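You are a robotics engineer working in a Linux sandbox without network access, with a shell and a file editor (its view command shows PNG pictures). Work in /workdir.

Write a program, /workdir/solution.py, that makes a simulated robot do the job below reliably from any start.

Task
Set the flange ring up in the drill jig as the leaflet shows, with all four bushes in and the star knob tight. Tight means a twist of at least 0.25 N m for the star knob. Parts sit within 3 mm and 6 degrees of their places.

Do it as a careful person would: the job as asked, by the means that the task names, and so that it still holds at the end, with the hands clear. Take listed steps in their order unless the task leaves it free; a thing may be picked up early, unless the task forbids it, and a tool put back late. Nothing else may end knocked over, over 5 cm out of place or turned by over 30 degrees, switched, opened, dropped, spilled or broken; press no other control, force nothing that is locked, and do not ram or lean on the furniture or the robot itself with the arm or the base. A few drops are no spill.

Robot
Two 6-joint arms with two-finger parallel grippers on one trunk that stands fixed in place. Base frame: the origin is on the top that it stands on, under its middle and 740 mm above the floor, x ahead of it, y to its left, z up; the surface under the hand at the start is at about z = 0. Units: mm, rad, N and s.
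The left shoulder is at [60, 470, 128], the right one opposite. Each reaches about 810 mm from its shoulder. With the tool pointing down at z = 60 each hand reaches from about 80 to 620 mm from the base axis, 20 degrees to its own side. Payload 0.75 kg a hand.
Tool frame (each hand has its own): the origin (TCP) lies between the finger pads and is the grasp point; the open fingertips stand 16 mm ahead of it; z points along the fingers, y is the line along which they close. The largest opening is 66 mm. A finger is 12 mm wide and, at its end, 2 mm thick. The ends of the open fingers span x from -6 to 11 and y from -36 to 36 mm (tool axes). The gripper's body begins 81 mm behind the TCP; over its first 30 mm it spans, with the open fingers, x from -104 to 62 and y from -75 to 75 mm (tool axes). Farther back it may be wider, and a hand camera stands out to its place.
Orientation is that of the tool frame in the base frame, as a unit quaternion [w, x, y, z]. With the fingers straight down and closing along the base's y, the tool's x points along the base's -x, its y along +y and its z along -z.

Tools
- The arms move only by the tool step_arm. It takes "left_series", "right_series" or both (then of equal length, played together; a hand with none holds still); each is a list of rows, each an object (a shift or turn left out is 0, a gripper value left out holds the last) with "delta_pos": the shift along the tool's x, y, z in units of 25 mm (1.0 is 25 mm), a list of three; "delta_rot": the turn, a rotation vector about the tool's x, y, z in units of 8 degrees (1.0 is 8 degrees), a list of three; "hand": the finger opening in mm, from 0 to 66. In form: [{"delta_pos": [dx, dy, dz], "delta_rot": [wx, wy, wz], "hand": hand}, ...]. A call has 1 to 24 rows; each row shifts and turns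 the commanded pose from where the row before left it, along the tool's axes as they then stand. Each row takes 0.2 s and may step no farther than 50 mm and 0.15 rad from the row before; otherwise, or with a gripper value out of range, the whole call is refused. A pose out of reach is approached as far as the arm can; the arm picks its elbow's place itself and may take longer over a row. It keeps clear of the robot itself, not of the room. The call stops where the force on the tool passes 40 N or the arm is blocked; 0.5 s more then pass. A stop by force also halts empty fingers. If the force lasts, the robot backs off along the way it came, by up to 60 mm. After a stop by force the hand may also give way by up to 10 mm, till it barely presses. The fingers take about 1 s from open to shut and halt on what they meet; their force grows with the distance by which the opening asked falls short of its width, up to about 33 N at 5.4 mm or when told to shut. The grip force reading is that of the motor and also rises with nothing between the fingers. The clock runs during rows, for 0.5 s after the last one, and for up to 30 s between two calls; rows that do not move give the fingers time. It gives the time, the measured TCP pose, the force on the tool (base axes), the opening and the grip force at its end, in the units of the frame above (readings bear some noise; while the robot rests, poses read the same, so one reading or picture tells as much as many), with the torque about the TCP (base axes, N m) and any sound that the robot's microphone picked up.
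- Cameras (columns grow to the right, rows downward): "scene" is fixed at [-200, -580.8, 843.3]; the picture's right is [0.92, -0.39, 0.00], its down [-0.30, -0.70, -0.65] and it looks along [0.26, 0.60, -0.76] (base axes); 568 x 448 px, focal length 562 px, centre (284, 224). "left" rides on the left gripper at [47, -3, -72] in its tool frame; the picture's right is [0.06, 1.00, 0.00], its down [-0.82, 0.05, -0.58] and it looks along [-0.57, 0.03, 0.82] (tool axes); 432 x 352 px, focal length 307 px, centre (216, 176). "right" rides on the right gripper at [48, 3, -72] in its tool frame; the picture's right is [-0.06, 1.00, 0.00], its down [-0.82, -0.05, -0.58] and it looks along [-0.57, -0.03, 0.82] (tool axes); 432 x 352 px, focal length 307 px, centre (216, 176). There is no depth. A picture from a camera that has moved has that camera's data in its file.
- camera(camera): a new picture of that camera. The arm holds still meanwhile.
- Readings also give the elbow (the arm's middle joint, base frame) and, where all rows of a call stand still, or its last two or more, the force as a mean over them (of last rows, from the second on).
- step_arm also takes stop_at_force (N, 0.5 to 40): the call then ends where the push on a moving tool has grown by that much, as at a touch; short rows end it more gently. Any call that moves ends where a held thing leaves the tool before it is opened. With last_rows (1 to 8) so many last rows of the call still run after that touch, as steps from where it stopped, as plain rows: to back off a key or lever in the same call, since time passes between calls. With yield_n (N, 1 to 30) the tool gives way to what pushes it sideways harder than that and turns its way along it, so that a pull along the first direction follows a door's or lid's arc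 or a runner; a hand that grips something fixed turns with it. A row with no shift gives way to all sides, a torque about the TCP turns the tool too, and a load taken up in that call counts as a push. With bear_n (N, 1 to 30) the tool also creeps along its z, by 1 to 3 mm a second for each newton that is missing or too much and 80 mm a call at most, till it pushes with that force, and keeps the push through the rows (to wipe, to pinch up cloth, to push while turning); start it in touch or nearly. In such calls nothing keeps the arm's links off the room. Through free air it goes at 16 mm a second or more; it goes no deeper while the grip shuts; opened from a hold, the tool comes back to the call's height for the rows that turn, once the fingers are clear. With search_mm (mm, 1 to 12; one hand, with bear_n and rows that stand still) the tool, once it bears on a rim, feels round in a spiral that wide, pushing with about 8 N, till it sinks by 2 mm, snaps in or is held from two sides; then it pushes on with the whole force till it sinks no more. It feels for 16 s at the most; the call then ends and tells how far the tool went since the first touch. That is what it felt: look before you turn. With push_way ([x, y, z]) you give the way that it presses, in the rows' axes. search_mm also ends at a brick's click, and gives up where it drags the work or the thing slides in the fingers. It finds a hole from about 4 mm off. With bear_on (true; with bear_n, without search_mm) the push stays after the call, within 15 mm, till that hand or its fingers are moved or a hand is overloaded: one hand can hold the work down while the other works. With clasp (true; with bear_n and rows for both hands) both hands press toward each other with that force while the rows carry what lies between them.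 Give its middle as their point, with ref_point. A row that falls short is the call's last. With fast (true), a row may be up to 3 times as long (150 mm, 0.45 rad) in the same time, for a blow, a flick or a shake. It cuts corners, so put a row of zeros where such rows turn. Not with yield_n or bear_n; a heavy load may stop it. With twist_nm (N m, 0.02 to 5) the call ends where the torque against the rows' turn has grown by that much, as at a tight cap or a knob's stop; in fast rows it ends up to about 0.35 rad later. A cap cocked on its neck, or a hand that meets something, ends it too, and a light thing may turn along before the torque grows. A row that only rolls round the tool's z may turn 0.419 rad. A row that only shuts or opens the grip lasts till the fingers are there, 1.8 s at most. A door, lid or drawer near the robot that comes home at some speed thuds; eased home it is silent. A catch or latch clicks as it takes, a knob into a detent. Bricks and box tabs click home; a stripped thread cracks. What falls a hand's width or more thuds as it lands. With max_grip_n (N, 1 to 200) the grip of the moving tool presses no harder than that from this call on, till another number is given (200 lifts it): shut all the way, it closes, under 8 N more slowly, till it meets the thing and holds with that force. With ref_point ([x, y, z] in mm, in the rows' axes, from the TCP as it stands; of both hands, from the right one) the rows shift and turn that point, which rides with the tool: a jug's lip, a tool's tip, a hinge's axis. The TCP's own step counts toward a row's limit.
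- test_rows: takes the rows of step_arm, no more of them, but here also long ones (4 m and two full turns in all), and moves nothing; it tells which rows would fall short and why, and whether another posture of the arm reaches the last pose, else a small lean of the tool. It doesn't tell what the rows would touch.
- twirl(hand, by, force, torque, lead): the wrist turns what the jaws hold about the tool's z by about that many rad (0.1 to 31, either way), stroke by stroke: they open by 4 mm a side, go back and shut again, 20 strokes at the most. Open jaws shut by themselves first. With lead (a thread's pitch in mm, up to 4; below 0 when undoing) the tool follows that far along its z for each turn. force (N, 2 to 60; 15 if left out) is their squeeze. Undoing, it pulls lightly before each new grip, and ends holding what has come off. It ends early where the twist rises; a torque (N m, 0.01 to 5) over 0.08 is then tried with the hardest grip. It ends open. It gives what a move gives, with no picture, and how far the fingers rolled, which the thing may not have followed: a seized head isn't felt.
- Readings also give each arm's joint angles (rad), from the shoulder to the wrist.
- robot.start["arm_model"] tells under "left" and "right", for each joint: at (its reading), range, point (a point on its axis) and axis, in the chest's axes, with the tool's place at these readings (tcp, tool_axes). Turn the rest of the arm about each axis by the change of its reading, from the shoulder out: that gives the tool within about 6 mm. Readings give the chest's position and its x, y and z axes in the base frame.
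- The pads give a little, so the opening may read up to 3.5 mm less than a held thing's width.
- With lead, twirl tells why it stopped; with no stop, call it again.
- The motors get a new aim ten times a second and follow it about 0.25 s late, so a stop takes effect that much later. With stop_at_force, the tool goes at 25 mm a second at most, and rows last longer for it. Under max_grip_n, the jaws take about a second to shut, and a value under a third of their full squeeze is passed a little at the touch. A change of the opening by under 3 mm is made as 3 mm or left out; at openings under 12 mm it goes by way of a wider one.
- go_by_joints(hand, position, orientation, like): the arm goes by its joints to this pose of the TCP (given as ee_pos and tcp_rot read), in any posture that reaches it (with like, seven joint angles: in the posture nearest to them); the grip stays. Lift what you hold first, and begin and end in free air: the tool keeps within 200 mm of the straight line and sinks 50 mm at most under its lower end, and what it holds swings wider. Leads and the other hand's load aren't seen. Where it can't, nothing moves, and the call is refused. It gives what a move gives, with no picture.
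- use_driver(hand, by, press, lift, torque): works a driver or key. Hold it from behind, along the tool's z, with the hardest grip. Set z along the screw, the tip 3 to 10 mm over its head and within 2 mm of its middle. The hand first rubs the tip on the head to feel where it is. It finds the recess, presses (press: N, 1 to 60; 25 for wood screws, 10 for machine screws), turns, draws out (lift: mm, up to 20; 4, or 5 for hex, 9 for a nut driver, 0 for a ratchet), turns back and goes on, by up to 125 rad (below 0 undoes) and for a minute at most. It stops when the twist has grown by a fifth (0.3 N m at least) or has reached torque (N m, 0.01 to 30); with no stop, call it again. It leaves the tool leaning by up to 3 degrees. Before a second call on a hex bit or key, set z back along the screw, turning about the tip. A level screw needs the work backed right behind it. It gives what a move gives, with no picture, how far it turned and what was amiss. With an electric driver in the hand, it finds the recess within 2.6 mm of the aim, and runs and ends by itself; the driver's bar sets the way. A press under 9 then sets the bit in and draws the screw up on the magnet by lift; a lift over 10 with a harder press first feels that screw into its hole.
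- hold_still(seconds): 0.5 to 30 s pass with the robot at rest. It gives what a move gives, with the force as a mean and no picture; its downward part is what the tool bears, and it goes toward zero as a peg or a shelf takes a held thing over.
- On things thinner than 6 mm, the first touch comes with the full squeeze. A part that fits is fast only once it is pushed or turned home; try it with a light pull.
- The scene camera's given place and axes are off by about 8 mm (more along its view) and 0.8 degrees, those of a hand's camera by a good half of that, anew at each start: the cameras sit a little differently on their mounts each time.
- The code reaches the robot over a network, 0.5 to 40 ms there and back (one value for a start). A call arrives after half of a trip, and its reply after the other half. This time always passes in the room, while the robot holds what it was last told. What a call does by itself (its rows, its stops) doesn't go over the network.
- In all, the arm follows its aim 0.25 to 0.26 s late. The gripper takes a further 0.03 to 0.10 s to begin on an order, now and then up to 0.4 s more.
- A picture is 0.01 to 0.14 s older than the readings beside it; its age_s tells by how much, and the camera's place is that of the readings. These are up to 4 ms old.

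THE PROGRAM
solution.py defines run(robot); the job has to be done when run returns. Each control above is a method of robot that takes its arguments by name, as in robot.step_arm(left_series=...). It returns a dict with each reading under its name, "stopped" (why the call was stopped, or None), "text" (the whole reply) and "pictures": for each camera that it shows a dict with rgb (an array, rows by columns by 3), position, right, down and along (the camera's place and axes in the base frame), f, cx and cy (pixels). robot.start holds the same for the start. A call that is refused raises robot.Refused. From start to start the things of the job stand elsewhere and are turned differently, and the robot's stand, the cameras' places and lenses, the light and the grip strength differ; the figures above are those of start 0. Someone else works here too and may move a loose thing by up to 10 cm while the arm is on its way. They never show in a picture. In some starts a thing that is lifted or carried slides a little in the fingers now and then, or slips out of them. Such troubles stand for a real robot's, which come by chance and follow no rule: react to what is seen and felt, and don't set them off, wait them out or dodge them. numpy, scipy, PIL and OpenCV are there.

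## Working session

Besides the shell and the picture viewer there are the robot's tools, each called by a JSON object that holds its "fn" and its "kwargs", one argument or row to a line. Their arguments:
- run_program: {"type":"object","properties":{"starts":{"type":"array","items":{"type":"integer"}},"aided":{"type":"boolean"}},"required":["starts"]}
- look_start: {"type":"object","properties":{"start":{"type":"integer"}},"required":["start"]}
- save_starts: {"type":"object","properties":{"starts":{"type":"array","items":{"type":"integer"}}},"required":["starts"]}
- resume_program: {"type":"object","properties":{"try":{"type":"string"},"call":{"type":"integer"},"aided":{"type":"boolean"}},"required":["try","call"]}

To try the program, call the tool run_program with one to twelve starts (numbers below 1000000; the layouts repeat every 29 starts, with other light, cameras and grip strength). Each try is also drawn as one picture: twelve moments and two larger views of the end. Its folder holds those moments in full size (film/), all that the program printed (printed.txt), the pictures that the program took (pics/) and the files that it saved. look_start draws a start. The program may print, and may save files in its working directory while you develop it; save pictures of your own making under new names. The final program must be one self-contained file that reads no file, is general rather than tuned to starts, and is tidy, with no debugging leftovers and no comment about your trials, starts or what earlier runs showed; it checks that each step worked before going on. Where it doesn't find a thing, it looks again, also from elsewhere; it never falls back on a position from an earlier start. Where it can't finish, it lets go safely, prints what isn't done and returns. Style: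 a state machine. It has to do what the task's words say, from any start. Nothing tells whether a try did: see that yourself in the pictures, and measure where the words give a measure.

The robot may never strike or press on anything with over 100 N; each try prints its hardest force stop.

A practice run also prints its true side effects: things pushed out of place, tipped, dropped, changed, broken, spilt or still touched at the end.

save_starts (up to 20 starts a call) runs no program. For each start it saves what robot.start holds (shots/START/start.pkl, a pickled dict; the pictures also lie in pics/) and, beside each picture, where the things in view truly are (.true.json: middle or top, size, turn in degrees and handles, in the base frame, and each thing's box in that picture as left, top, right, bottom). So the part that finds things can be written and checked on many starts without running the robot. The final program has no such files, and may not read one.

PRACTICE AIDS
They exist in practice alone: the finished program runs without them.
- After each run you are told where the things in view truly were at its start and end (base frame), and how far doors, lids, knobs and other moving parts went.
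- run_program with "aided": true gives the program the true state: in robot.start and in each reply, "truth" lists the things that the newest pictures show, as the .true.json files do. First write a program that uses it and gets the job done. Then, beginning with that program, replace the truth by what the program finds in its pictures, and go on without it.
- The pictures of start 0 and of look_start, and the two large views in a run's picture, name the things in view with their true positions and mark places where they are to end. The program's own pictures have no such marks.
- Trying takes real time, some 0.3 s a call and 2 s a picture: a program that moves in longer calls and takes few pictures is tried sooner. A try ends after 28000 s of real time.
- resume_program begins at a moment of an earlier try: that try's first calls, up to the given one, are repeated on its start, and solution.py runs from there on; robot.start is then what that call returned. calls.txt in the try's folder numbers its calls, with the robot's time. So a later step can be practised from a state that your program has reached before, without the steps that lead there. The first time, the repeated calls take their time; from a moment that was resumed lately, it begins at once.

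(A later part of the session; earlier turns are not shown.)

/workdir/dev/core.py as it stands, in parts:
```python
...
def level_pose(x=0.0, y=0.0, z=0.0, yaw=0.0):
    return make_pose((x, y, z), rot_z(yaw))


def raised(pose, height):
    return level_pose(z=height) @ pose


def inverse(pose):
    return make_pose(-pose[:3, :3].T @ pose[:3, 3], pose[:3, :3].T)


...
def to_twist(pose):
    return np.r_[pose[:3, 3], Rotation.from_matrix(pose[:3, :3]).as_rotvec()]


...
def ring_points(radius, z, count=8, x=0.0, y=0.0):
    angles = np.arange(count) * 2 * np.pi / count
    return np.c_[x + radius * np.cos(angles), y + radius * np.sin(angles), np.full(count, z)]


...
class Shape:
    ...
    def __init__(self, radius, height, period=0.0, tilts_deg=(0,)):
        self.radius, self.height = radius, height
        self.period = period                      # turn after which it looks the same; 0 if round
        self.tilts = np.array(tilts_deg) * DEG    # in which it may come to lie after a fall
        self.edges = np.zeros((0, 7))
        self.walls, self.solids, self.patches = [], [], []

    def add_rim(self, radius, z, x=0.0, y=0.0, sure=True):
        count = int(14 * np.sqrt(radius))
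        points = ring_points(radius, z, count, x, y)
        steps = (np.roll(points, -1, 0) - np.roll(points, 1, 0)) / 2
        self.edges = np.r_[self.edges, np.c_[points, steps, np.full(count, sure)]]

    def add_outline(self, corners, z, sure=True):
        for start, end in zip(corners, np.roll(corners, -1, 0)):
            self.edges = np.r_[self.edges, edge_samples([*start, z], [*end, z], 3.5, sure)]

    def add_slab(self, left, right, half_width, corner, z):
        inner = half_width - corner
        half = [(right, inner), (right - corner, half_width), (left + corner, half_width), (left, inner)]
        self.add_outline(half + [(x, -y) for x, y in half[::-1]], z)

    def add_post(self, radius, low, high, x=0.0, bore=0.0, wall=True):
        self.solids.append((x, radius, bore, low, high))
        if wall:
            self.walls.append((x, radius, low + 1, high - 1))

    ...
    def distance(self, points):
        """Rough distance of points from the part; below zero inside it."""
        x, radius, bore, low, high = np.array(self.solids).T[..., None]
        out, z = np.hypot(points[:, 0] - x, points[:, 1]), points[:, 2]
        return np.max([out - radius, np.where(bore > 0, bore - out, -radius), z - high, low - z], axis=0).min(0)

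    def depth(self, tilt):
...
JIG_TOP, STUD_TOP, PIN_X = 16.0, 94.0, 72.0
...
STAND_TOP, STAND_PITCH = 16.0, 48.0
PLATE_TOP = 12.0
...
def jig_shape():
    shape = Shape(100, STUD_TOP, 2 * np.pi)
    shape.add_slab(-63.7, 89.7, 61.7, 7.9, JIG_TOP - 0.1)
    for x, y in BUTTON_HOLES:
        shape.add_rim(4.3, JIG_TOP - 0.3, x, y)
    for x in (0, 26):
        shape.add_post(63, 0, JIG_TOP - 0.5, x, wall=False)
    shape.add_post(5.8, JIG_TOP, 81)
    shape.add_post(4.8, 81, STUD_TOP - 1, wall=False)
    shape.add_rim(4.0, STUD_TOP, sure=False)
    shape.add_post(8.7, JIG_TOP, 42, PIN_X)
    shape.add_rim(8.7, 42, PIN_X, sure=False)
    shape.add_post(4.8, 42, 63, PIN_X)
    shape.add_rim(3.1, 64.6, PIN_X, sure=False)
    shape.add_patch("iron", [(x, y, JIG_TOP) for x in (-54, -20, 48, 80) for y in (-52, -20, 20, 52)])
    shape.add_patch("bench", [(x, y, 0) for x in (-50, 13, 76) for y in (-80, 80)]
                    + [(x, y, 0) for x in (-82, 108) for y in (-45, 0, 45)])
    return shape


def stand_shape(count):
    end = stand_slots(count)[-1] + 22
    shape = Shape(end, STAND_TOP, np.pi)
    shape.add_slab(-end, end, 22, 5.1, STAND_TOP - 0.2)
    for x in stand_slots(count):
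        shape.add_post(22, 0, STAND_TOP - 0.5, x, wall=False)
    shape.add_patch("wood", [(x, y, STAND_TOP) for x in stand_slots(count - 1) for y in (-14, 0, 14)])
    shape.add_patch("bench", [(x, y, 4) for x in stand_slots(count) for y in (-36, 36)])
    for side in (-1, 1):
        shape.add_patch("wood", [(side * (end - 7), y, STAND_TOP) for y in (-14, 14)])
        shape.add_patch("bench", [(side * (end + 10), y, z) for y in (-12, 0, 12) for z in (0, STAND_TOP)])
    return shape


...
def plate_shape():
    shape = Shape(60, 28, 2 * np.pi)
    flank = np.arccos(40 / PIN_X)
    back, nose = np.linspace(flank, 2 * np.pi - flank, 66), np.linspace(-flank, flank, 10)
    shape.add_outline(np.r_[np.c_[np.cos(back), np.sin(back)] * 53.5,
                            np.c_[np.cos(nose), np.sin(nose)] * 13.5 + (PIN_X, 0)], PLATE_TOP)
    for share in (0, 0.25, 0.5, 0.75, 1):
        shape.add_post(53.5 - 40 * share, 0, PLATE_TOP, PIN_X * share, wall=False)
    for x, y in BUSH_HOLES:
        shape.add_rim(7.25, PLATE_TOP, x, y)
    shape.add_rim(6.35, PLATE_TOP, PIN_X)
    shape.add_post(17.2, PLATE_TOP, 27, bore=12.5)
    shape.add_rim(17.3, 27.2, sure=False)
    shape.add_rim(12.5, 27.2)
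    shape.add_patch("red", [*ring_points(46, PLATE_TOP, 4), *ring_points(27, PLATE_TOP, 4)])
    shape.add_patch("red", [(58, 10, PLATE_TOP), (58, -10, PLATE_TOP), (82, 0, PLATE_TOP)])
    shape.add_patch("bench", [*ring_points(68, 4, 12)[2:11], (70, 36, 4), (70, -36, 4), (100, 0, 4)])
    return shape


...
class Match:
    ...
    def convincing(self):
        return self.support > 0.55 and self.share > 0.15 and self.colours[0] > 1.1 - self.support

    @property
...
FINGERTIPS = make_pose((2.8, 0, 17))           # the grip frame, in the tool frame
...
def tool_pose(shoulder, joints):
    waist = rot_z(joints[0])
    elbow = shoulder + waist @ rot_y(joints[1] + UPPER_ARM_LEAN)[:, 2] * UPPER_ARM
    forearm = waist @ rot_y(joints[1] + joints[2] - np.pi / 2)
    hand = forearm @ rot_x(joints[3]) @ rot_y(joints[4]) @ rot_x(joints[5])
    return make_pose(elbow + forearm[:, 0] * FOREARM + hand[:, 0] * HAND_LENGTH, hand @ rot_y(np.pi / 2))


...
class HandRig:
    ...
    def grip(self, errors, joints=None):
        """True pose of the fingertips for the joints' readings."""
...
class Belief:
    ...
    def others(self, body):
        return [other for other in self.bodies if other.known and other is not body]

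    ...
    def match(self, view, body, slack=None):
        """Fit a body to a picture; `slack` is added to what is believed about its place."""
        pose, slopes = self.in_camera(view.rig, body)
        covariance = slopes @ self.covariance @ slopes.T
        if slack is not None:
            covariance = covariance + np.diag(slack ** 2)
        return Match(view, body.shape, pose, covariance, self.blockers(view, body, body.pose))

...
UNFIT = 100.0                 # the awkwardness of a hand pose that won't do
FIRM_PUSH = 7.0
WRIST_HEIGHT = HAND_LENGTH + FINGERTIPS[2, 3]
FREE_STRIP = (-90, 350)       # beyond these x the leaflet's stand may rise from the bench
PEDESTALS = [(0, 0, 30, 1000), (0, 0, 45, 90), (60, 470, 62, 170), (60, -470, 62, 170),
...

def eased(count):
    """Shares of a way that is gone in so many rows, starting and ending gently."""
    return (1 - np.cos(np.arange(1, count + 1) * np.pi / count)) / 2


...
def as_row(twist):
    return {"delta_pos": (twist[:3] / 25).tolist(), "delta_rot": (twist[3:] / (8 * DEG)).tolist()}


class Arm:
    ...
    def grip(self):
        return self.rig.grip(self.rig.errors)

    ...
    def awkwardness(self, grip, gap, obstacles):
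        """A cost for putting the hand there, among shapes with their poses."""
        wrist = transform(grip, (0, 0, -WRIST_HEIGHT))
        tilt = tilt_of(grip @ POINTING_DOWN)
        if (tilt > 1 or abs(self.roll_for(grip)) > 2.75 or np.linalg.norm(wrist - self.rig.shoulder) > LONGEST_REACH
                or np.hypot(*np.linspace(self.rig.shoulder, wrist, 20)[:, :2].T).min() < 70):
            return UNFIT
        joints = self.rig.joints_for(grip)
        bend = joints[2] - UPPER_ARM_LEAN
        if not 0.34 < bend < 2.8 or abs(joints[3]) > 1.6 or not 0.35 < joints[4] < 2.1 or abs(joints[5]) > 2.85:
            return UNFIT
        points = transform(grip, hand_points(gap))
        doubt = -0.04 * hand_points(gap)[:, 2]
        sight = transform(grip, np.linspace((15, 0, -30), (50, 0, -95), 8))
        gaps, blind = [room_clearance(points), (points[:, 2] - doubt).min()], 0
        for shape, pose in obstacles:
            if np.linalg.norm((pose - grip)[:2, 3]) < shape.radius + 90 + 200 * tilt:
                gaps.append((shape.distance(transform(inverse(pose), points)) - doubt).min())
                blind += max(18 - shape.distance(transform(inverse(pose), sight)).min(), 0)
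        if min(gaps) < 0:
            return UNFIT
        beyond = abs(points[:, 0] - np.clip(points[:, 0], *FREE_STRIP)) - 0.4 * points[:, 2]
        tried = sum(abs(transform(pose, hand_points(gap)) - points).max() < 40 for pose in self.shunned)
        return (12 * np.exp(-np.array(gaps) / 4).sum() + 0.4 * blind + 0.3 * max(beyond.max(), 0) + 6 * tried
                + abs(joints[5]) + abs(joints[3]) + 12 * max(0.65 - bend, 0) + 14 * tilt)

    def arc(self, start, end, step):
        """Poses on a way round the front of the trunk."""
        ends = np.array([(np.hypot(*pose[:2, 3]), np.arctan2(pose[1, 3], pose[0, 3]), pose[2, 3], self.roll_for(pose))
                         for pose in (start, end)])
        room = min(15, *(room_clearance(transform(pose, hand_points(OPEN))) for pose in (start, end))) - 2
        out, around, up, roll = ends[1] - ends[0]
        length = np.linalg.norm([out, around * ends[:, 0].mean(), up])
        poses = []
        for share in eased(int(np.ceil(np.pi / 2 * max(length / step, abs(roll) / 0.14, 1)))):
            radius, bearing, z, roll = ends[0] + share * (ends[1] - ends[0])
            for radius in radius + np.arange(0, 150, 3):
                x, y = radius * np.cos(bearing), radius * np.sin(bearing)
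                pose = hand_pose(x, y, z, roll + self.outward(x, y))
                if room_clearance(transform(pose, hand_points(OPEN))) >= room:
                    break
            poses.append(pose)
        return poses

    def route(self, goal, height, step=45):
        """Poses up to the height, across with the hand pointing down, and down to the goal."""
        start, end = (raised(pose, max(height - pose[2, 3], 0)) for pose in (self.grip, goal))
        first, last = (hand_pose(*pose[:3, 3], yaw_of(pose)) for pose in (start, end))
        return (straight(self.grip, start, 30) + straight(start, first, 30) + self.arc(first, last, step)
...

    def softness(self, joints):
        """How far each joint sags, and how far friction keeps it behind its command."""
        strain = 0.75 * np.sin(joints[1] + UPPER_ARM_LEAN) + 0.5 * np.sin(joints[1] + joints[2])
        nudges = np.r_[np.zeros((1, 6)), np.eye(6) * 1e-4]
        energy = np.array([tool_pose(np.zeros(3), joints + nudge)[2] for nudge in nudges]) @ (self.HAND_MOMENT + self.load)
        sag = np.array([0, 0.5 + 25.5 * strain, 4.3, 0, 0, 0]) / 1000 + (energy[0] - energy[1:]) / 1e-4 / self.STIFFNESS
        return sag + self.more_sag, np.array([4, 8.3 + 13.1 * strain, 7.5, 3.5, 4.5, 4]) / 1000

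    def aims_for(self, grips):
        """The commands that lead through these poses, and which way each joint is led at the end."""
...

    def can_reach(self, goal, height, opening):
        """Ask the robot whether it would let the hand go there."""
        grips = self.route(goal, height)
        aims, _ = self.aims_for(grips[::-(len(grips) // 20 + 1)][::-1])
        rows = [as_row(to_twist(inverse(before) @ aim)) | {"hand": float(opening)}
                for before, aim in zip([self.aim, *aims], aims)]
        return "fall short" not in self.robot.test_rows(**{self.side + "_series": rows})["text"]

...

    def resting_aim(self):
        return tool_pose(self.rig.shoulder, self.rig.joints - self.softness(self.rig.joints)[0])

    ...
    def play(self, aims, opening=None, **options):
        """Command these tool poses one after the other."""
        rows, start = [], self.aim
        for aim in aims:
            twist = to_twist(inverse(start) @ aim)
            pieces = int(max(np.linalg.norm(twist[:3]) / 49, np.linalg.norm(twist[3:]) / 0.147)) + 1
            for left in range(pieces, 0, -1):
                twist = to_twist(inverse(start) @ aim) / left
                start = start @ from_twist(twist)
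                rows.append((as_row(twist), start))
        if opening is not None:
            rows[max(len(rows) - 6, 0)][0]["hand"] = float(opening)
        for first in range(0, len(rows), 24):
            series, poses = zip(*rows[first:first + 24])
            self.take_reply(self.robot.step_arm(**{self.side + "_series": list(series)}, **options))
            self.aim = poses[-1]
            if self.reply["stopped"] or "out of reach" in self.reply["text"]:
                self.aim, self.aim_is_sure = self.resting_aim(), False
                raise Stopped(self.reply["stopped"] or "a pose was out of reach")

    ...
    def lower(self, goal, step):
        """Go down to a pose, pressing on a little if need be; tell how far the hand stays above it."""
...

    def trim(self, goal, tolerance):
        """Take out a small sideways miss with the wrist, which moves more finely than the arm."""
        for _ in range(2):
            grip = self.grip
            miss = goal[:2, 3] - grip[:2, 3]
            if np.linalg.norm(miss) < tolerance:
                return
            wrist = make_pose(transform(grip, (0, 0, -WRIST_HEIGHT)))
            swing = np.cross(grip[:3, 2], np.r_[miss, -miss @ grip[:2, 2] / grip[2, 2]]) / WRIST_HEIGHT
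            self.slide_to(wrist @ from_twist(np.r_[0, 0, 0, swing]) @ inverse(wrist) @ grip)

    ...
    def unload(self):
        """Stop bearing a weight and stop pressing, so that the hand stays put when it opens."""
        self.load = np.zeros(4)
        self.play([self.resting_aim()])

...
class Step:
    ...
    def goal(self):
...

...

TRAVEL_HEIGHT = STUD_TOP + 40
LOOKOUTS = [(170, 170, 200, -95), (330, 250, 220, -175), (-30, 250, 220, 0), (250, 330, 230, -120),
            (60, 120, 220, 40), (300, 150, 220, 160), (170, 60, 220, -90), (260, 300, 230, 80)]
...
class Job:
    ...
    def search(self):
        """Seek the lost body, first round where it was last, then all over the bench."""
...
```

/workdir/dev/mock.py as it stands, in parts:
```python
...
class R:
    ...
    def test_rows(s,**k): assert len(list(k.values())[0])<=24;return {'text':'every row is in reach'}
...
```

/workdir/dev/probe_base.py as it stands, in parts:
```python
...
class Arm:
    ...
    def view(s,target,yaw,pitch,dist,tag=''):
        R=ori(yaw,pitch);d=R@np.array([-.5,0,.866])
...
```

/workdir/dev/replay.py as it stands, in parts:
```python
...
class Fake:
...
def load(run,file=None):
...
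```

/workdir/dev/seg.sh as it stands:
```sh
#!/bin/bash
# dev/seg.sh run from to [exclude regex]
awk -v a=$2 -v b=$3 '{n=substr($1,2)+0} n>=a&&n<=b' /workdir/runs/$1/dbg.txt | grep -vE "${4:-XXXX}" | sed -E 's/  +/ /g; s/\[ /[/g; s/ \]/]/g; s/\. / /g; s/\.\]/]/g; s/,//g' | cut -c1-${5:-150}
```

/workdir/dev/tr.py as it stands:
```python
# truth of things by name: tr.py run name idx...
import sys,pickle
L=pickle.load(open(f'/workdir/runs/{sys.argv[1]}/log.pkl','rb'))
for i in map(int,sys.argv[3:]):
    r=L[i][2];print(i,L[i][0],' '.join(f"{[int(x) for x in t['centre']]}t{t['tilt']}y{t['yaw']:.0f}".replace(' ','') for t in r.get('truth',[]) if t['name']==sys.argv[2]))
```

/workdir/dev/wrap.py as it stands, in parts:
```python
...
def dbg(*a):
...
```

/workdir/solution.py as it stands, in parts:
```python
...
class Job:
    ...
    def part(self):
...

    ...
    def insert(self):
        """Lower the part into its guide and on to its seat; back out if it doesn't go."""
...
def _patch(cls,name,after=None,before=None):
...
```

```bash
cd /workdir; dev/seg.sh 017_start0 409 426 "m rest|m centr|m flange|M jig|m jig|bush [123]|m bush plate" 130;  python3 dev/tr.py 017_start0 "drill bush" 416 425 443; echo; dev/seg.sh 017_start1051 385 425 "m rest|m centr|m flange|M jig|m jig|m drill|m bush plate|roll 0|M star" 130; python3 dev/tr.py 017_start1051 "star knob" 395 400 405 410 415 420 425 430 440 460 500
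```

```text
[409] m bush stand True s 1.00 q 0.90 sh 0.42 c 0.73 [0.8 -0.3 -0.4] [-0 -0.1 -0.1]
[409] M bush stand True s 1.00 q 0.90 sh 0.42 c 0.73 [0.8 -0.3 -0.4] [-0 -0.1 -0.1]
[409] m drill bush 4 False s 0.14 q 0.10 sh 1.00 c 0.00 [1.8 1.1 -0] [-0.1 0.1 0]
[409] RETRY drill bush 4 search
[409] == search | drill bush 4 right t 635.10 tries 3
[410] mv [79 -243 170] miss [-0.1 0.3 0.1] [-0.1 -0.1 -0.4] F [-0.1 2.8 0.5] gap 65.70
[412] mv [118 -68 76] miss [-1.4 0.5 0.3] [-0 -0 0.3] F [0.3 0.7 1.8] gap 65.70
[413] m drill bush 4 True s 0.72 q 0.60 sh 1.00 c 0.69 [-4.2 -3.7 0.4] [2.5 -4.2 -0]
[413] M drill bush 4 True s 0.72 q 0.60 sh 1.00 c 0.69 [-4.3 -3.8 0.4] [2.5 -4.2 -0]
[415] mv [87 -43 76] miss [-0.2 0.2 -0.2] [-0.1 -0.1 -0.2] F [0.3 -0.2 0.2] gap 65.70
[416] m drill bush 4 True s 0.77 q 0.49 sh 1.00 c 1.00 [2.1 0.9 -0.4] [-0.4 -0.1 0]
[416] M drill bush 4 True s 0.98 q 0.70 sh 1.00 c 1.00 [0.3 0.4 -1.4] [-3.1 1.8 0]
[416] NOTE confirm True drill bush 4 [118 -37 7] 88 [117 -40 11] 86
[416] == plan | drill bush 4 right t 653.30 tries 3
[416] RETRY drill bush 4 plan
[416] plan right plan lean 0 roll -82 71 tilt 86 NOTE detour
[416] == plan | drill bush 4 right t 653.30 tries 4
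[418] plan right approach lean -110 roll -80 70 tilt 86 NOTE detour
[418] == approach | drill bush 4 right t 653.30 tries 4
[419] mv [78 -55 67] miss [0.3 1.8 -1] [0 -0 0.2] F [0.2 1.3 1.5] gap 65.70
[420] m drill bush 4 True s 0.76 q 0.55 sh 1.00 c 1.00 [0.9 -0.1 0.1] [0.5 0.4 -0]
[420] M drill bush 4 True s 0.76 q 0.55 sh 1.00 c 1.00 [0.9 -0.1 0] [0.5 0.5 -0]
[421] mv [117 -45 29] miss [1.8 -0.5 1.4] [-0.1 -0.3 0] F [-0.1 0.6 1.3] gap 29.50
[422] m drill bush 4 True s 0.72 q 0.50 sh 1.00 c 1.00 [0.3 0.2 0.2] [0.2 0.4 -0]
[422] M drill bush 4 True s 0.72 q 0.50 sh 1.00 c 1.00 [0.3 0.2 0.2] [0.2 0.4 -0]
[422] == pick | drill bush 4 right t 661.60 tries 4
[423] mv [125 -39 8] miss [0.7 2.2 5.1] [0.7 -0.2 0.1] F [-1.6 -6.0 7.0] gap 29.50
[424] mv [125 -39 5] miss [0.8 3 7.7] [1.3 -0.2 -0.2] F [-2.4 -5.4 18.1] gap 29.50
[425] fingers 30 29.70 0.60
[425] RETRY drill bush 4 choose
[425] == plan | drill bush 4 right t 665.80 tries 5
[425] RETRY drill bush 4 plan
[425] plan right plan lean -110 roll -81 70 tilt 86 NOTE detour
[425] == plan | drill bush 4 right t 665.80 tries 6
416 camera [127,89,58]t0y-69 [119,-41,9]t90y-91 [184,89,58]t0y50 [184,32,57]t0y-47
425 step_arm [127,89,58]t0y-69 [119,-41,9]t90y-91 [184,89,58]t0y50 [184,32,57]t0y-47
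443 step_arm [127,89,58]t0y-69 [119,-41,9]t90y-91 [184,89,58]t0y50 [184,32,57]t0y-47

[385] plan left approach lean 0 roll 6 1 tilt 0 
[385] == approach | star knob left t 641.80 tries 0
[387] mv [209 291 76] miss [1.6 0.7 0.2] [0.2 -0.1 0.1] F [-0.3 -2.1 1.1] gap 65.90
[388] m star knob True s 0.90 q 0.49 sh 1.00 c 1.00 [0.1 0.1 -1] [0 0 1.8]
[389] mv [228 274 36] miss [0.1 -1.8 -1] [0 0.3 0.2] F [-2.5 1.9 -0.4] gap 58.10
[390] m star knob True s 0.94 q 0.54 sh 1.00 c 1.00 [-0 -0.2 -0.5] [-0 0 0.1]
[390] == pick | star knob left t 651.80 tries 0
[391] mv [228 274 13] miss [0.9 -0.4 -0.2] [-0.3 -0.1 0] F [1.0 -0.3 2.2] gap 58.10
[392] mv [228 274 13] miss [-1.6 0.4 -0.4] [0.2 0.1 -0] F [0.7 -0.6 1.1] gap 58.10
[393] mv [228 274 12] miss [0.2 -0.4 -0.3] [0 -0.1 0] F [-0.6 -0.1 1.2] gap 58.10
[394] fingers 0 46.20 28.80
[395] mv [228 274 52] miss [-1.9 -2.5 -0.5] [-0.1 -0.1 -0.5] F [0.0 0.0 -3.7] gap 46.20
[395] == carry | star knob left t 659.40 tries 0
[396] m star knob True s 0.94 q 0.55 sh 0.86 c 1.00 [-0.2 -0 0] [0.4 0.9 -0.5]
[399] mv [148 -60 124] miss [0.9 -0.6 2.4] [-0.1 -0.1 0.2] F [1.3 -7.9 1.3] gap 46.20
[399] == align | star knob left t 667.40 tries 0
[400] m thrust collar True s 0.85 q 0.56 sh 0.21 c 0.38 [-0.1 0 0] [-0.2 -0.2 -0]
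[400] m star knob True s 0.95 q 0.52 sh 0.85 c 1.00 [0 0.1 -0] [0.1 -0.2 0.1]
[401] mv [148 -60 118] miss [0.2 -0.9 3.3] [-0 -0.2 -0] F [1.2 -7.2 0.8] gap 46.20
[402] m thrust collar False s 0.95 q 0.62 sh 0.20 c 0.12 [-0 0 -0] [-0.1 -0.1 -0]
[402] m star knob True s 0.96 q 0.53 sh 0.85 c 1.00 [0 -0 -0] [0 -0 0.1]
[403] mv [148 -60 110] miss [2.9 0.8 0.6] [-0.4 0.3 0.1] F [0.6 -6.8 0.9] gap 46.20
[404] m thrust collar False s 1.00 q 0.72 sh 0.14 c 0.00 [-0 0 0] [-0.1 -0.1 -0]
[404] m star knob True s 0.97 q 0.52 sh 0.87 c 1.00 [0.1 -0 -0.1] [-0.1 -0.1 -0.2]
[405] mv [148 -60 111] miss [-0.5 0.2 0.4] [-0.1 0 0] F [1.4 -6.1 -0.5] gap 46.20
[405] == insert | star knob left t 672.10 tries 0
[406] mv [148 -60 103] miss [0.3 -0.8 0.3] [-0.3 -0.2 0] F [0.3 -5.0 12.8] gap 46.60
[406] == release | star knob left t 673.90 tries 0
[408] fingers 54.50 54.40 0.10
[409] mv [148 -61 148] miss [-1.5 0.3 -1.1] [0.3 -0.1 -0.3] F [-1.6 6.4 -2.6] gap 54.40
[409] == verify | star knob left t 678.30 tries 0
[410] m star knob True s 0.93 q 0.49 sh 1.00 c 0.99 [0.4 -0.6 -0.6] [0.4 0.2 -1.5]
[410] == tighten | star knob left t 678.30 tries 0
[412] mv [146 -63 129] miss [-1.9 -1.1 3.7] [-0.7 -0 -0.3] F [0.9 -7.6 2.9] gap 65.90
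[413] m star knob True s 0.85 q 0.51 sh 1.00 c 1.00 [0 1.1 0.5] [-0.7 0.4 0]
[414] mv [146 -62 105] miss [2.8 2.3 1.2] [-0.2 -0.3 0.3] F [0.9 -7.3 1.2] gap 65.90
[415] m star knob True s 0.91 q 0.52 sh 1.00 c 1.00 [0.1 0.4 -0.3] [-0.4 -0 0.1]
[416] mv [146 -62 106] miss [0.8 0.3 0.4] [-0 0.1 -0] F [1.4 -5.6 0.7] gap 65.90
[417] fingers 0 46.60 28.60
[420] roll 3.91 0.04
[421] fingers 58.50 58.50 0.10
[421] == tighten | star knob left t 702.20 tries 0
[424] mv [146 -62 104] miss [-1.1 0.5 -0.2] [-0.2 -0.1 -0.5] F [0.4 -7.4 0.3] gap 58.50
[425] m star knob True s 0.93 q 0.52 sh 1.00 c 1.00 [0.3 -0.5 0.5] [0.2 0.3 0.2]
395 step_arm [223,272,54]t0y126
400 camera [146,-59,129]t1y89
405 step_arm [144,-59,114]t1y88
410 camera [145,-60,106]t0y88
415 camera [145,-60,106]t0y88
420 step_arm [146,-60,110]t2y-142
425 camera [145,-60,106]t0y-142
430 step_arm [147,-59,110]t1y-12
440 step_arm [307,-91,14]t0y151
460 step_arm [307,-91,14]t0y151
500 step_arm [307,-91,14]t0y151
```

```bash
cd /workdir; cat dev/k5.py; echo ----; cat dev/k4.py; echo ----; cat dev/p_stats.py; ls -la tmp/*.pkl runs/01[1-5]*/*.pkl; cat dev/t4.py | head -20
```

```text
import sys,pickle;sys.path.insert(0,'dev')
from core import *
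np.set_printoptions(precision=2,suppress=True,linewidth=200)
D=pickle.load(open('runs/012_start15/lean.pkl','rb'))
for s0 in(-1,1):
  for j in range(6):
    A=[];y=[]
    for s,b,q,c in D:
        if s!=s0 or abs(q[j]-b[j])<.004: continue
        n=np.r_[np.zeros((1,6)),np.eye(6)*1e-4];e=np.array([tool_pose(np.zeros(3),q+k)[2] for k in n]);g=(e[0]-e[1+j])/1e-4
        st=0.75*np.sin(q[1]+UPPER_ARM_LEAN)+.5*np.sin(q[1]+q[2])-.85;w=np.sign(q[j]-b[j])
        A.append([1,-w,g[2],g[0],-w*abs(g[2]),st*(j in(1,2)),-w*st*(j in(1,2))]);y.append((q[j]-c[j])*1000)
    A=np.array(A);y=np.array(y);x=np.linalg.solve(A.T@A+.05*np.eye(7),A.T@y);print(s0,j,len(y),x,'rms',np.std(y-A@x).round(1))
----
from k3 import *
np.set_printoptions(precision=2)
P=np.array([[0,0,2.6,0],[22.2,25.5,19.4,13.1],[4.3,0,7.5,0],[0,0,2,0],[0,0,4.2,0],[0,0,2.6,0]])
R={j:[] for j in range(6)};S={j:[] for j in range(6)}
for key,v in D.items():
    last={}
    for c in v:
        if abs(c['F'][2])>4.5 or(c['gf']>5 and c['gap']>18): last={};continue
        if c['q1'][2]<.85: continue
        for j in range(6):
            C=c['C'][:,j];d=C[-1]-C[max(-5,-len(C))];dq=c['q1'][j]-c['q0'][j]
            if abs(dq)<.003 or d*dq<=0: continue
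            w=np.sign(d);g=grav(c['q1'],j)-.85
            r=(c['q1'][j]-C[-1])*1e3-(P[j,0]+P[j,1]*g-w*(P[j,2]+P[j,3]*g))
            S[j].append((abs(dq),-w*r))
            if j in last: R[j].append((np.abs(c['q1']-last[j][2])@Arm.LEVERS,w*last[j][1],r,last[j][0]))
            last[j]=(r,w,c['q1'])
for j in range(6):
    A=np.array(R[j]);o=[]
    for lo,hi in((0,30),(30,100),(100,9999)):
        for w in(1,-1):
            B=A[(A[:,0]>lo)&(A[:,0]<hi)&(A[:,1]==w)]
            o.append(f'{len(B):3d} sd{B[:,2].std():.1f} r{np.corrcoef(B[:,2],B[:,3])[0,1]:+.2f}' if len(B)>5 else '-')
    s=np.array(S[j]);print(j,' | '.join(o),np.array([s[(s[:,0]>a)&(s[:,0]<b),1].mean() for a,b in((0,.008),(.008,.03),(.03,.1),(.1,9))]))
----
def _truth(name):
    return [t for e in _LOG[::-1] if isinstance(e[2],dict) and e[2].get('truth') for t in e[2]['truth'] if name.startswith(t['name'])]
def _shots(job):
    arm=job.arm;x,y=arm.grip[:2,3];job.part.parent=job.part.local=None
    dbg('DROP',job.part.name,arm.grip[:3,3]);seen=[]
    yaw=np.arctan2(y-arm.rig.shoulder[1],x-60)
    arm.travel(hand_pose(max(x,100),y,150,yaw)@level_pose(90),130,OPEN);job.look();dbg('FALLVIEW',job.part.name)
    job.robot.camera(camera='scene')
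    known=[b.pose[:2,3] for b in job.belief.bodies if b.known and b.name[:8]==job.part.name[:8]]
    T=[t for e in _LOG[-2:] for t in e[2]['truth'] if job.part.name.startswith(t['name']) and (t['tilt']>5 or all(np.linalg.norm(k-t['centre'][:2])>20 for k in known))]
    dbg('FALLEN',T[:1]);print('DROP',job.part.name,round(x),round(y),T and (T[0]['centre'],T[0]['tilt']))
    if T:
        x,y,z=T[0]['centre'];yaw=np.arctan2(y-arm.rig.shoulder[1],x-60)
        for d in(-.7,.7):
            g=hand_pose(x,y,z+70,yaw+d)@level_pose(55)
            if np.hypot(*(g[:2,3]-job.jig.pose[:2,3]))<130: g[2,3]=max(g[2,3],108)
            if arm.awkwardness(g,66,[])<UNFIT: arm.travel(g,120);job.look();dbg('FALLVIEW',job.part.name)
def _sf(s):
    _shots(s);s.step.done=True
    return s.choose if 'button' in s.part.name or 'drill' in s.part.name or 'collar' in s.part.name else s.finish
Job.seek_fallen=_sf
-rw-r--r-- 1 agent agent  3869232 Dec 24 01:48 runs/011_start15/log.pkl
-rw-r--r-- 1 agent agent    16245 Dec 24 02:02 runs/012_start15/lean.pkl
-rw-r--r-- 1 agent agent  2494387 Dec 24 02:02 runs/012_start15/log.pkl
-rw-r--r-- 1 agent agent 17361035 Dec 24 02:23 runs/013_start20/log.pkl
-rw-r--r-- 1 agent agent 15385871 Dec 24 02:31 runs/014_start20/log.pkl
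-rw-r--r-- 1 agent agent  9884719 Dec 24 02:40 runs/015_start20/log.pkl
-rw-r--r-- 1 agent agent 32463394 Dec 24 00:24 tmp/jv13.pkl
-rw-r--r-- 1 agent agent 32440122 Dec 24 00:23 tmp/jv20.pkl
-rw-r--r-- 1 agent agent 32441433 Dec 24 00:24 tmp/jv3.pkl
-rw-r--r-- 1 agent agent 32461084 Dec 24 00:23 tmp/jv7.pkl
-rw-r--r-- 1 agent agent  1046853 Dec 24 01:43 tmp/k2.pkl
-rw-r--r-- 1 agent agent  2114233 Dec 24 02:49 tmp/log.pkl
-rw-r--r-- 1 agent agent  2051980 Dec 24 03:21 tmp/moves.pkl
import sys,pickle,json,glob,time;sys.path.insert(0,'dev')
from core import *
def setup(n):
    class R: start=pickle.load(open(f'shots/{n}/start.pkl','rb'))
    T=[]
    for f in glob.glob(f'shots/{n}/pics/*.true.json'):
        d=json.load(open(f));d=d['things'] if isinstance(d,dict) else d
        T+=[t for t in d if not any(u['name']==t['name'] and u['centre']==t['centre'] for u in T)]
    j=Job(R)
    for b in j.loose:
        t=[t for t in T if t['name']==b.name]
        if not t: continue
        t=t[0];b.local=level_pose(*t['centre'][:2],0,t['yaw']*DEG)@level_pose({'jig base':-13,'bush plate':-16}.get(b.name,0))
    return j
if __name__=='__main__':
  for n in map(int,sys.argv[1:]):
    j=setup(n);o=[];t0=time.time()
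    for s in j.steps:
        j.step=s
        if s.part.known:
```

```bash
cd /workdir; cat > dev/snap.py <<'E'

# records the pictures of each search and confirm, with the truth
_SN=[];_on=[None]
def _sn_look(view,s):
    if _on[0]:
        _SN.append(dict(kind=_on[0],i=len(_LOG)-1,name=s.lost.name if s.lost else s.part.name,camera=view.camera,usable=view.usable,tint=view.rig.bench_tint,group=_on[1:],
            bodies={b.name:b.pose for b in s.belief.bodies if b.known}))
        _pickle.dump([dict(d,usable=np.packbits(d['usable'])) for d in _SN],open('snap.pkl','wb'))
_patch(Job,'look',after=_sn_look)
def _sn_wrap(name):
    f=getattr(Job,name)
    def g(s,*a):
        old=list(_on);_on[:]=[name,len(_LOG),*a[1:]]
        try: return f(s,*a)
        finally: _on[:]=old
    g.__name__=name;setattr(Job,name,g)
_sn_wrap('search');_sn_wrap('confirm')
E
cat > dev/resnap.py <<'E'
import sys,os,pickle,types,shutil;sys.path.insert(0,'/workdir/dev')
from replay import Fake
run='/workdir/runs/'+sys.argv[1];m=types.ModuleType('sol');sys.modules['sol']=m
d='/workdir/tmp/re/'+sys.argv[1];os.makedirs(d,exist_ok=True);os.chdir(d)
exec(open(run+'/solution.py').read()+open('/workdir/dev/snap.py').read(),m.__dict__)
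L=pickle.load(open(run+'/log.pkl','rb'))[:int(sys.argv[2])];m.run(Fake(L));os.remove('log.pkl');shutil.copy('snap.pkl',run)
E
export OMP_NUM_THREADS=1; grep -c "confirm" runs/01[345]*/dbg.txt; (python3 dev/resnap.py 017_start0 420; python3 dev/resnap.py 017_start1057 225; python3 dev/resnap.py 013_start20 999 ) > tmp/r1.txt 2>&1 & (python3 dev/resnap.py 017_start1051 304; python3 dev/resnap.py 017_start1015 282;  python3 dev/resnap.py 014_start20 999; python3 dev/resnap.py 015_start20 999) > tmp/r2.txt 2>&1 & sleep 1; df -h /workdir | tail -1
```

```text
runs/013_start20/dbg.txt:0
runs/014_start20/dbg.txt:0
runs/015_start20/dbg.txt:0
/dev/vda        252G  3.1G   79G   4% /
```

```bash
cd /workdir; cat > dev/j4.py <<'E'
import sys,glob,re
from collections import defaultdict
R=defaultdict(list)
for run in sorted(glob.glob('/workdir/runs/%s_start*'%sys.argv[1])):
    cur=None
    for l in open(run+'/dbg.txt'):
        m=re.match(r'\[(\d+)\] == (\w+) \| (.*) (left|right) t',l)
        if m: cur=m[3] if m[2]=='verify' else None;first=True
        elif cur and f' m {cur} ' in l:
            k=re.search(r' s (\S+) q (\S+) sh (\S+) c (\S+)',l);R[cur.rstrip('1234 ')].append((' ' if first else '+')+f"{float(k[1])*100:.0f}/{float(k[3])*10:.0f}");first=False
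for k in R: print(k,''.join(R[k]))
E
python3 dev/j4.py 017; cat tmp/r1.txt tmp/r2.txt; ls runs/*/snap.pkl
```

```text
rest button  87/10 82/10 97/10 23/10+16/10+26/10 95/10 29/10+23/10 74/10 16/10+16/10 97/10 82/10 11/10+16/10 76/10 18/10+24/10 16/10+22/10+24/10 92/10 95/10 90/10 66/10 87/10 65/10 76/10 82/10 97/10 68/10 90/10 73/10 66/10 87/10
centring boss  91/8 100/7 97/8 80/8 100/8 100/7 100/6 96/8
flange ring  93/5 32/10+52/10 65/4 73/5 31/6+21/10+30/10 99/4 89/5 92/4 92/5
bush plate  83/5 78/6 89/6 92/5 90/5 88/5
drill bush  89/10 85/9 31/10+27/10 92/10 83/10 24/10+37/10 19/9+63/10 82/10 89/10 96/9 94/10 96/9 85/10 88/10 92/10 84/10 100/10 83/10 89/10 98/10 83/10 81/10 91/10 83/10
thrust collar  85/9 90/9 100/9 84/9 89/9
star knob  93/10 92/10 96/10 94/10ls: cannot access 'runs/*/snap.pkl': No such file or directory
```

```bash
cd /workdir; cat > dev/ed.py <<'E'
def sub(file,*pairs):
    import glob
    f=glob.glob(f'/workdir/src/{file}_*.py')[0] if isinstance(file,int) else file
    s=open(f).read()
    for a,b in zip(pairs[::2],pairs[1::2]):
        assert s.count(a)==1,(s.count(a),a);s=s.replace(a,b)
    open(f,'w').write(s)
def func(file,name,new):
    """replace a whole def (top-level or method)"""
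    import glob,re
    f=glob.glob(f'/workdir/src/{file}_*.py')[0];L=open(f).read().split('\n')
    i,=[n for n,l in enumerate(L) if re.match(rf'\s*def {name}\(',l)];ind=len(L[i])-len(L[i].lstrip());j=i+1
    while j<len(L) and (not L[j].strip() or len(L[j])-len(L[j].lstrip())>ind): j+=1
    while not L[j-1].strip(): j-=1
    L[i:j+(not new)]=new.strip('\n').split('\n') if new else [];open(f,'w').write('\n'.join(L))
E
cp -r src tmp/src017; cat > tmp/e1.py <<'E'
import sys;sys.path.insert(0,'/workdir/dev')
from ed import *
sub(1,'''        self.walls, self.solids, self.patches = [], [], []
''','''        self.walls, self.solids, self.slabs, self.holes, self.patches = [], [], [], [], []
''','''        self.add_outline(half + [(x, -y) for x, y in half[::-1]], z)
''','''        self.add_outline(half + [(x, -y) for x, y in half[::-1]], z)
        self.slabs.append((((left + right) / 2, 0, 0), ((right - left) / 2, half_width, z)))
''','''        return np.max([out - radius, np.where(bore > 0, bore - out, -radius), z - high, low - z], axis=0).min(0)
''','''        posts = np.max([out - radius, np.where(bore > 0, bore - out, -radius), z - high, low - z], axis=0)
        return np.min([*posts, *((abs(points - middle) - half).max(1) for middle, half in self.slabs)], axis=0)
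''','''        shape.add_rim(4.3, JIG_TOP - 0.3, x, y)
''','''        shape.add_rim(4.3, JIG_TOP - 0.3, x, y)
        shape.holes.append(level_pose(x, y, JIG_TOP))
''','''        shape.add_post(22, 0, STAND_TOP - 0.5, x, wall=False)
''','''        shape.add_post(22, 0, STAND_TOP - 0.5, x, wall=False)
        shape.holes.append(level_pose(x, 0, STAND_TOP))
''','''        shape.add_rim(7.25, PLATE_TOP, x, y)
''','''        shape.add_rim(7.25, PLATE_TOP, x, y)
        shape.holes.append(level_pose(x, y, PLATE_TOP))
''')
sub(2,'''        return self.support > 0.55 and self.share > 0.15 and self.colours[0] > 1.1 - self.support
''','''        """Bright steel may mirror the dark hand, so a flawless outline needs no colour."""
        return (self.support > 0.55 and self.share > 0.15 and self.colours[0] > 1.1 - self.support
                or self.support > 0.88 and self.share > 0.5)
''')
sub(4,'''def eased(count):''','''def tool_slopes(joints):
    """How the tool's pose changes with each joint."""
    moved = np.array([tool_pose(np.zeros(3), joints + nudge) for nudge in np.eye(6) * 1e-5])
    return (moved - tool_pose(np.zeros(3), joints)) / 1e-5


def eased(count):''','12 * max(0.65 - bend, 0)','30 * max(0.75 - bend, 0)',
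'''        nudges = np.r_[np.zeros((1, 6)), np.eye(6) * 1e-4]
        energy = np.array([tool_pose(np.zeros(3), joints + nudge)[2] for nudge in nudges]) @ (self.HAND_MOMENT + self.load)
        sag = np.array([0, 0.5 + 25.5 * strain, 4.3, 0, 0, 0]) / 1000 + (energy[0] - energy[1:]) / 1e-4 / self.STIFFNESS
''','''        torques = tool_slopes(joints)[:, 2] @ (self.HAND_MOMENT + self.load)
        sag = np.array([0, 0.5 + 25.5 * strain, 4.3, 0, 0, 0]) / 1000 - torques / self.STIFFNESS
''','''            for radius in radius + np.arange(0, 150, 3):
                x, y = radius * np.cos(bearing), radius * np.sin(bearing)
                pose''','''            place = radius * np.array([np.cos(bearing), np.sin(bearing)])
            away = min(place, place - self.rig.shoulder[:2], key=np.linalg.norm)
            for x, y in place + np.outer(np.arange(0, 120, 3), away / np.linalg.norm(away)):
                pose''','self.aim, self.aim_is_sure = self.resting_aim(), False','self.aim, self.aim_is_sure = self.pressing_aim(), False',
'self.play([self.resting_aim()])','self.play([self.pressing_aim()])',
'''    def trim(self, goal, tolerance):''','''    def coax(self, goal):
        """Lean to all sides in turn under a light push, to free a part that has caught; then go on down."""
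        self.play([self.pressing_aim(force) for force in [*ring_points(3, -6), *ring_points(2, -8), (0, 0, -8)]])
        return self.lower(raised(self.grip, goal[2, 3] - self.grip[2, 3]), 4)

    def trim(self, goal, tolerance):''')
func(4,'resting_aim','''
    def pressing_aim(self, force=(0, 0, 0)):
        """The command under which the fingertips, where they are, press with this force."""
        joints = self.rig.joints
        sag, friction = self.softness(joints)
        torques = tool_slopes(joints)[:, :3] @ FINGERTIPS[:, 3] @ force
        lead = torques / self.STIFFNESS + friction * np.clip(torques / 300, -1, 1)
        return tool_pose(self.rig.shoulder, joints - sag + lead)
''')
func(4,'can_reach','''
    def can_reach(self, goals, opening):
        """Ask the robot whether it would let the hand travel to the first pose and go on to the others."""
        grips = self.route(goals[0], TRAVEL_HEIGHT)
        aims, _ = self.aims_for(grips[::-(len(grips) // 20 + 1)][::-1] + goals[1:])
        rows = [as_row(to_twist(inverse(before) @ aim)) | {"hand": float(opening)}
                for before, aim in zip([self.aim, *aims], aims)]
        return "fall short" not in self.robot.test_rows(**{self.side + "_series": rows})["text"]
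''')
sub(4,'FIRM_PUSH = 7.0\n','FIRM_PUSH = 7.0\nTRAVEL_HEIGHT = STUD_TOP + 40\n')
sub(5,'TRAVEL_HEIGHT = STUD_TOP + 40\n','')
E
python3 tmp/e1.py; sleep 120; cat tmp/r1.txt tmp/r2.txt; ls runs/*/snap.pkl
```

```text
r s.L[s.i][0]!=n: raise End(f'diverged at {s.i}')
                                        ^^^^^^^^^^^^^^^^^^^^^^^^^^^^^^^
replay.End: diverged at 420

calls 420 pics 109 real 52
skipped rest button 1
r s.L[s.i][0]!=n: raise End(f'diverged at {s.i}')
                                        ^^^^^^^^^^^^^^^^^^^^^^^^^^^^^^^
replay.End: diverged at 225

calls 225 pics 58 real 28
Traceback (most recent call last):
  File "/workdir/dev/resnap.py", line 5, in <module>
    exec(open(run+'/solution.py').read()+open('/workdir/dev/snap.py').read(),m.__dict__)
    ~~~~^^^^^^^^^^^^^^^^^^^^^^^^^^^^^^^^^^^^^^^^^^^^^^^^^^^^^^^^^^^^^^^^^^^^^^^^^^^^^^^^
  File "<string>", line 1512, in <module>
  File "<string>", line 1506, in _sn_wrap
AttributeError: type object 'Job' has no attribute 'confirm'
skipped rest button 2
skipped drill bush 2
r s.L[s.i][0]!=n: raise End(f'diverged at {s.i}')
                                        ^^^^^^^^^^^^^^^^^^^^^^^^^^^^^^^
replay.End: diverged at 304

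calls 304 pics 78 real 43
r s.L[s.i][0]!=n: raise End(f'diverged at {s.i}')
                                        ^^^^^^^^^^^^^^^^^^^^^^^^^^^^^^^
replay.End: diverged at 282

calls 282 pics 72 real 34
Traceback (most recent call last):
  File "/workdir/dev/resnap.py", line 5, in <module>
    exec(open(run+'/solution.py').read()+open('/workdir/dev/snap.py').read(),m.__dict__)
    ~~~~^^^^^^^^^^^^^^^^^^^^^^^^^^^^^^^^^^^^^^^^^^^^^^^^^^^^^^^^^^^^^^^^^^^^^^^^^^^^^^^^
  File "<string>", line 1512, in <module>
  File "<string>", line 1506, in _sn_wrap
AttributeError: type object 'Job' has no attribute 'confirm'
Traceback (most recent call last):
  File "/workdir/dev/resnap.py", line 5, in <module>
    exec(open(run+'/solution.py').read()+open('/workdir/dev/snap.py').read(),m.__dict__)
    ~~~~^^^^^^^^^^^^^^^^^^^^^^^^^^^^^^^^^^^^^^^^^^^^^^^^^^^^^^^^^^^^^^^^^^^^^^^^^^^^^^^^
  File "<string>", line 1512, in <module>
  File "<string>", line 1506, in _sn_wrap
AttributeError: type object 'Job' has no attribute 'confirm'
runs/017_start0/snap.pkl
runs/017_start1015/snap.pkl
runs/017_start1051/snap.pkl
runs/017_start1057/snap.pkl
```

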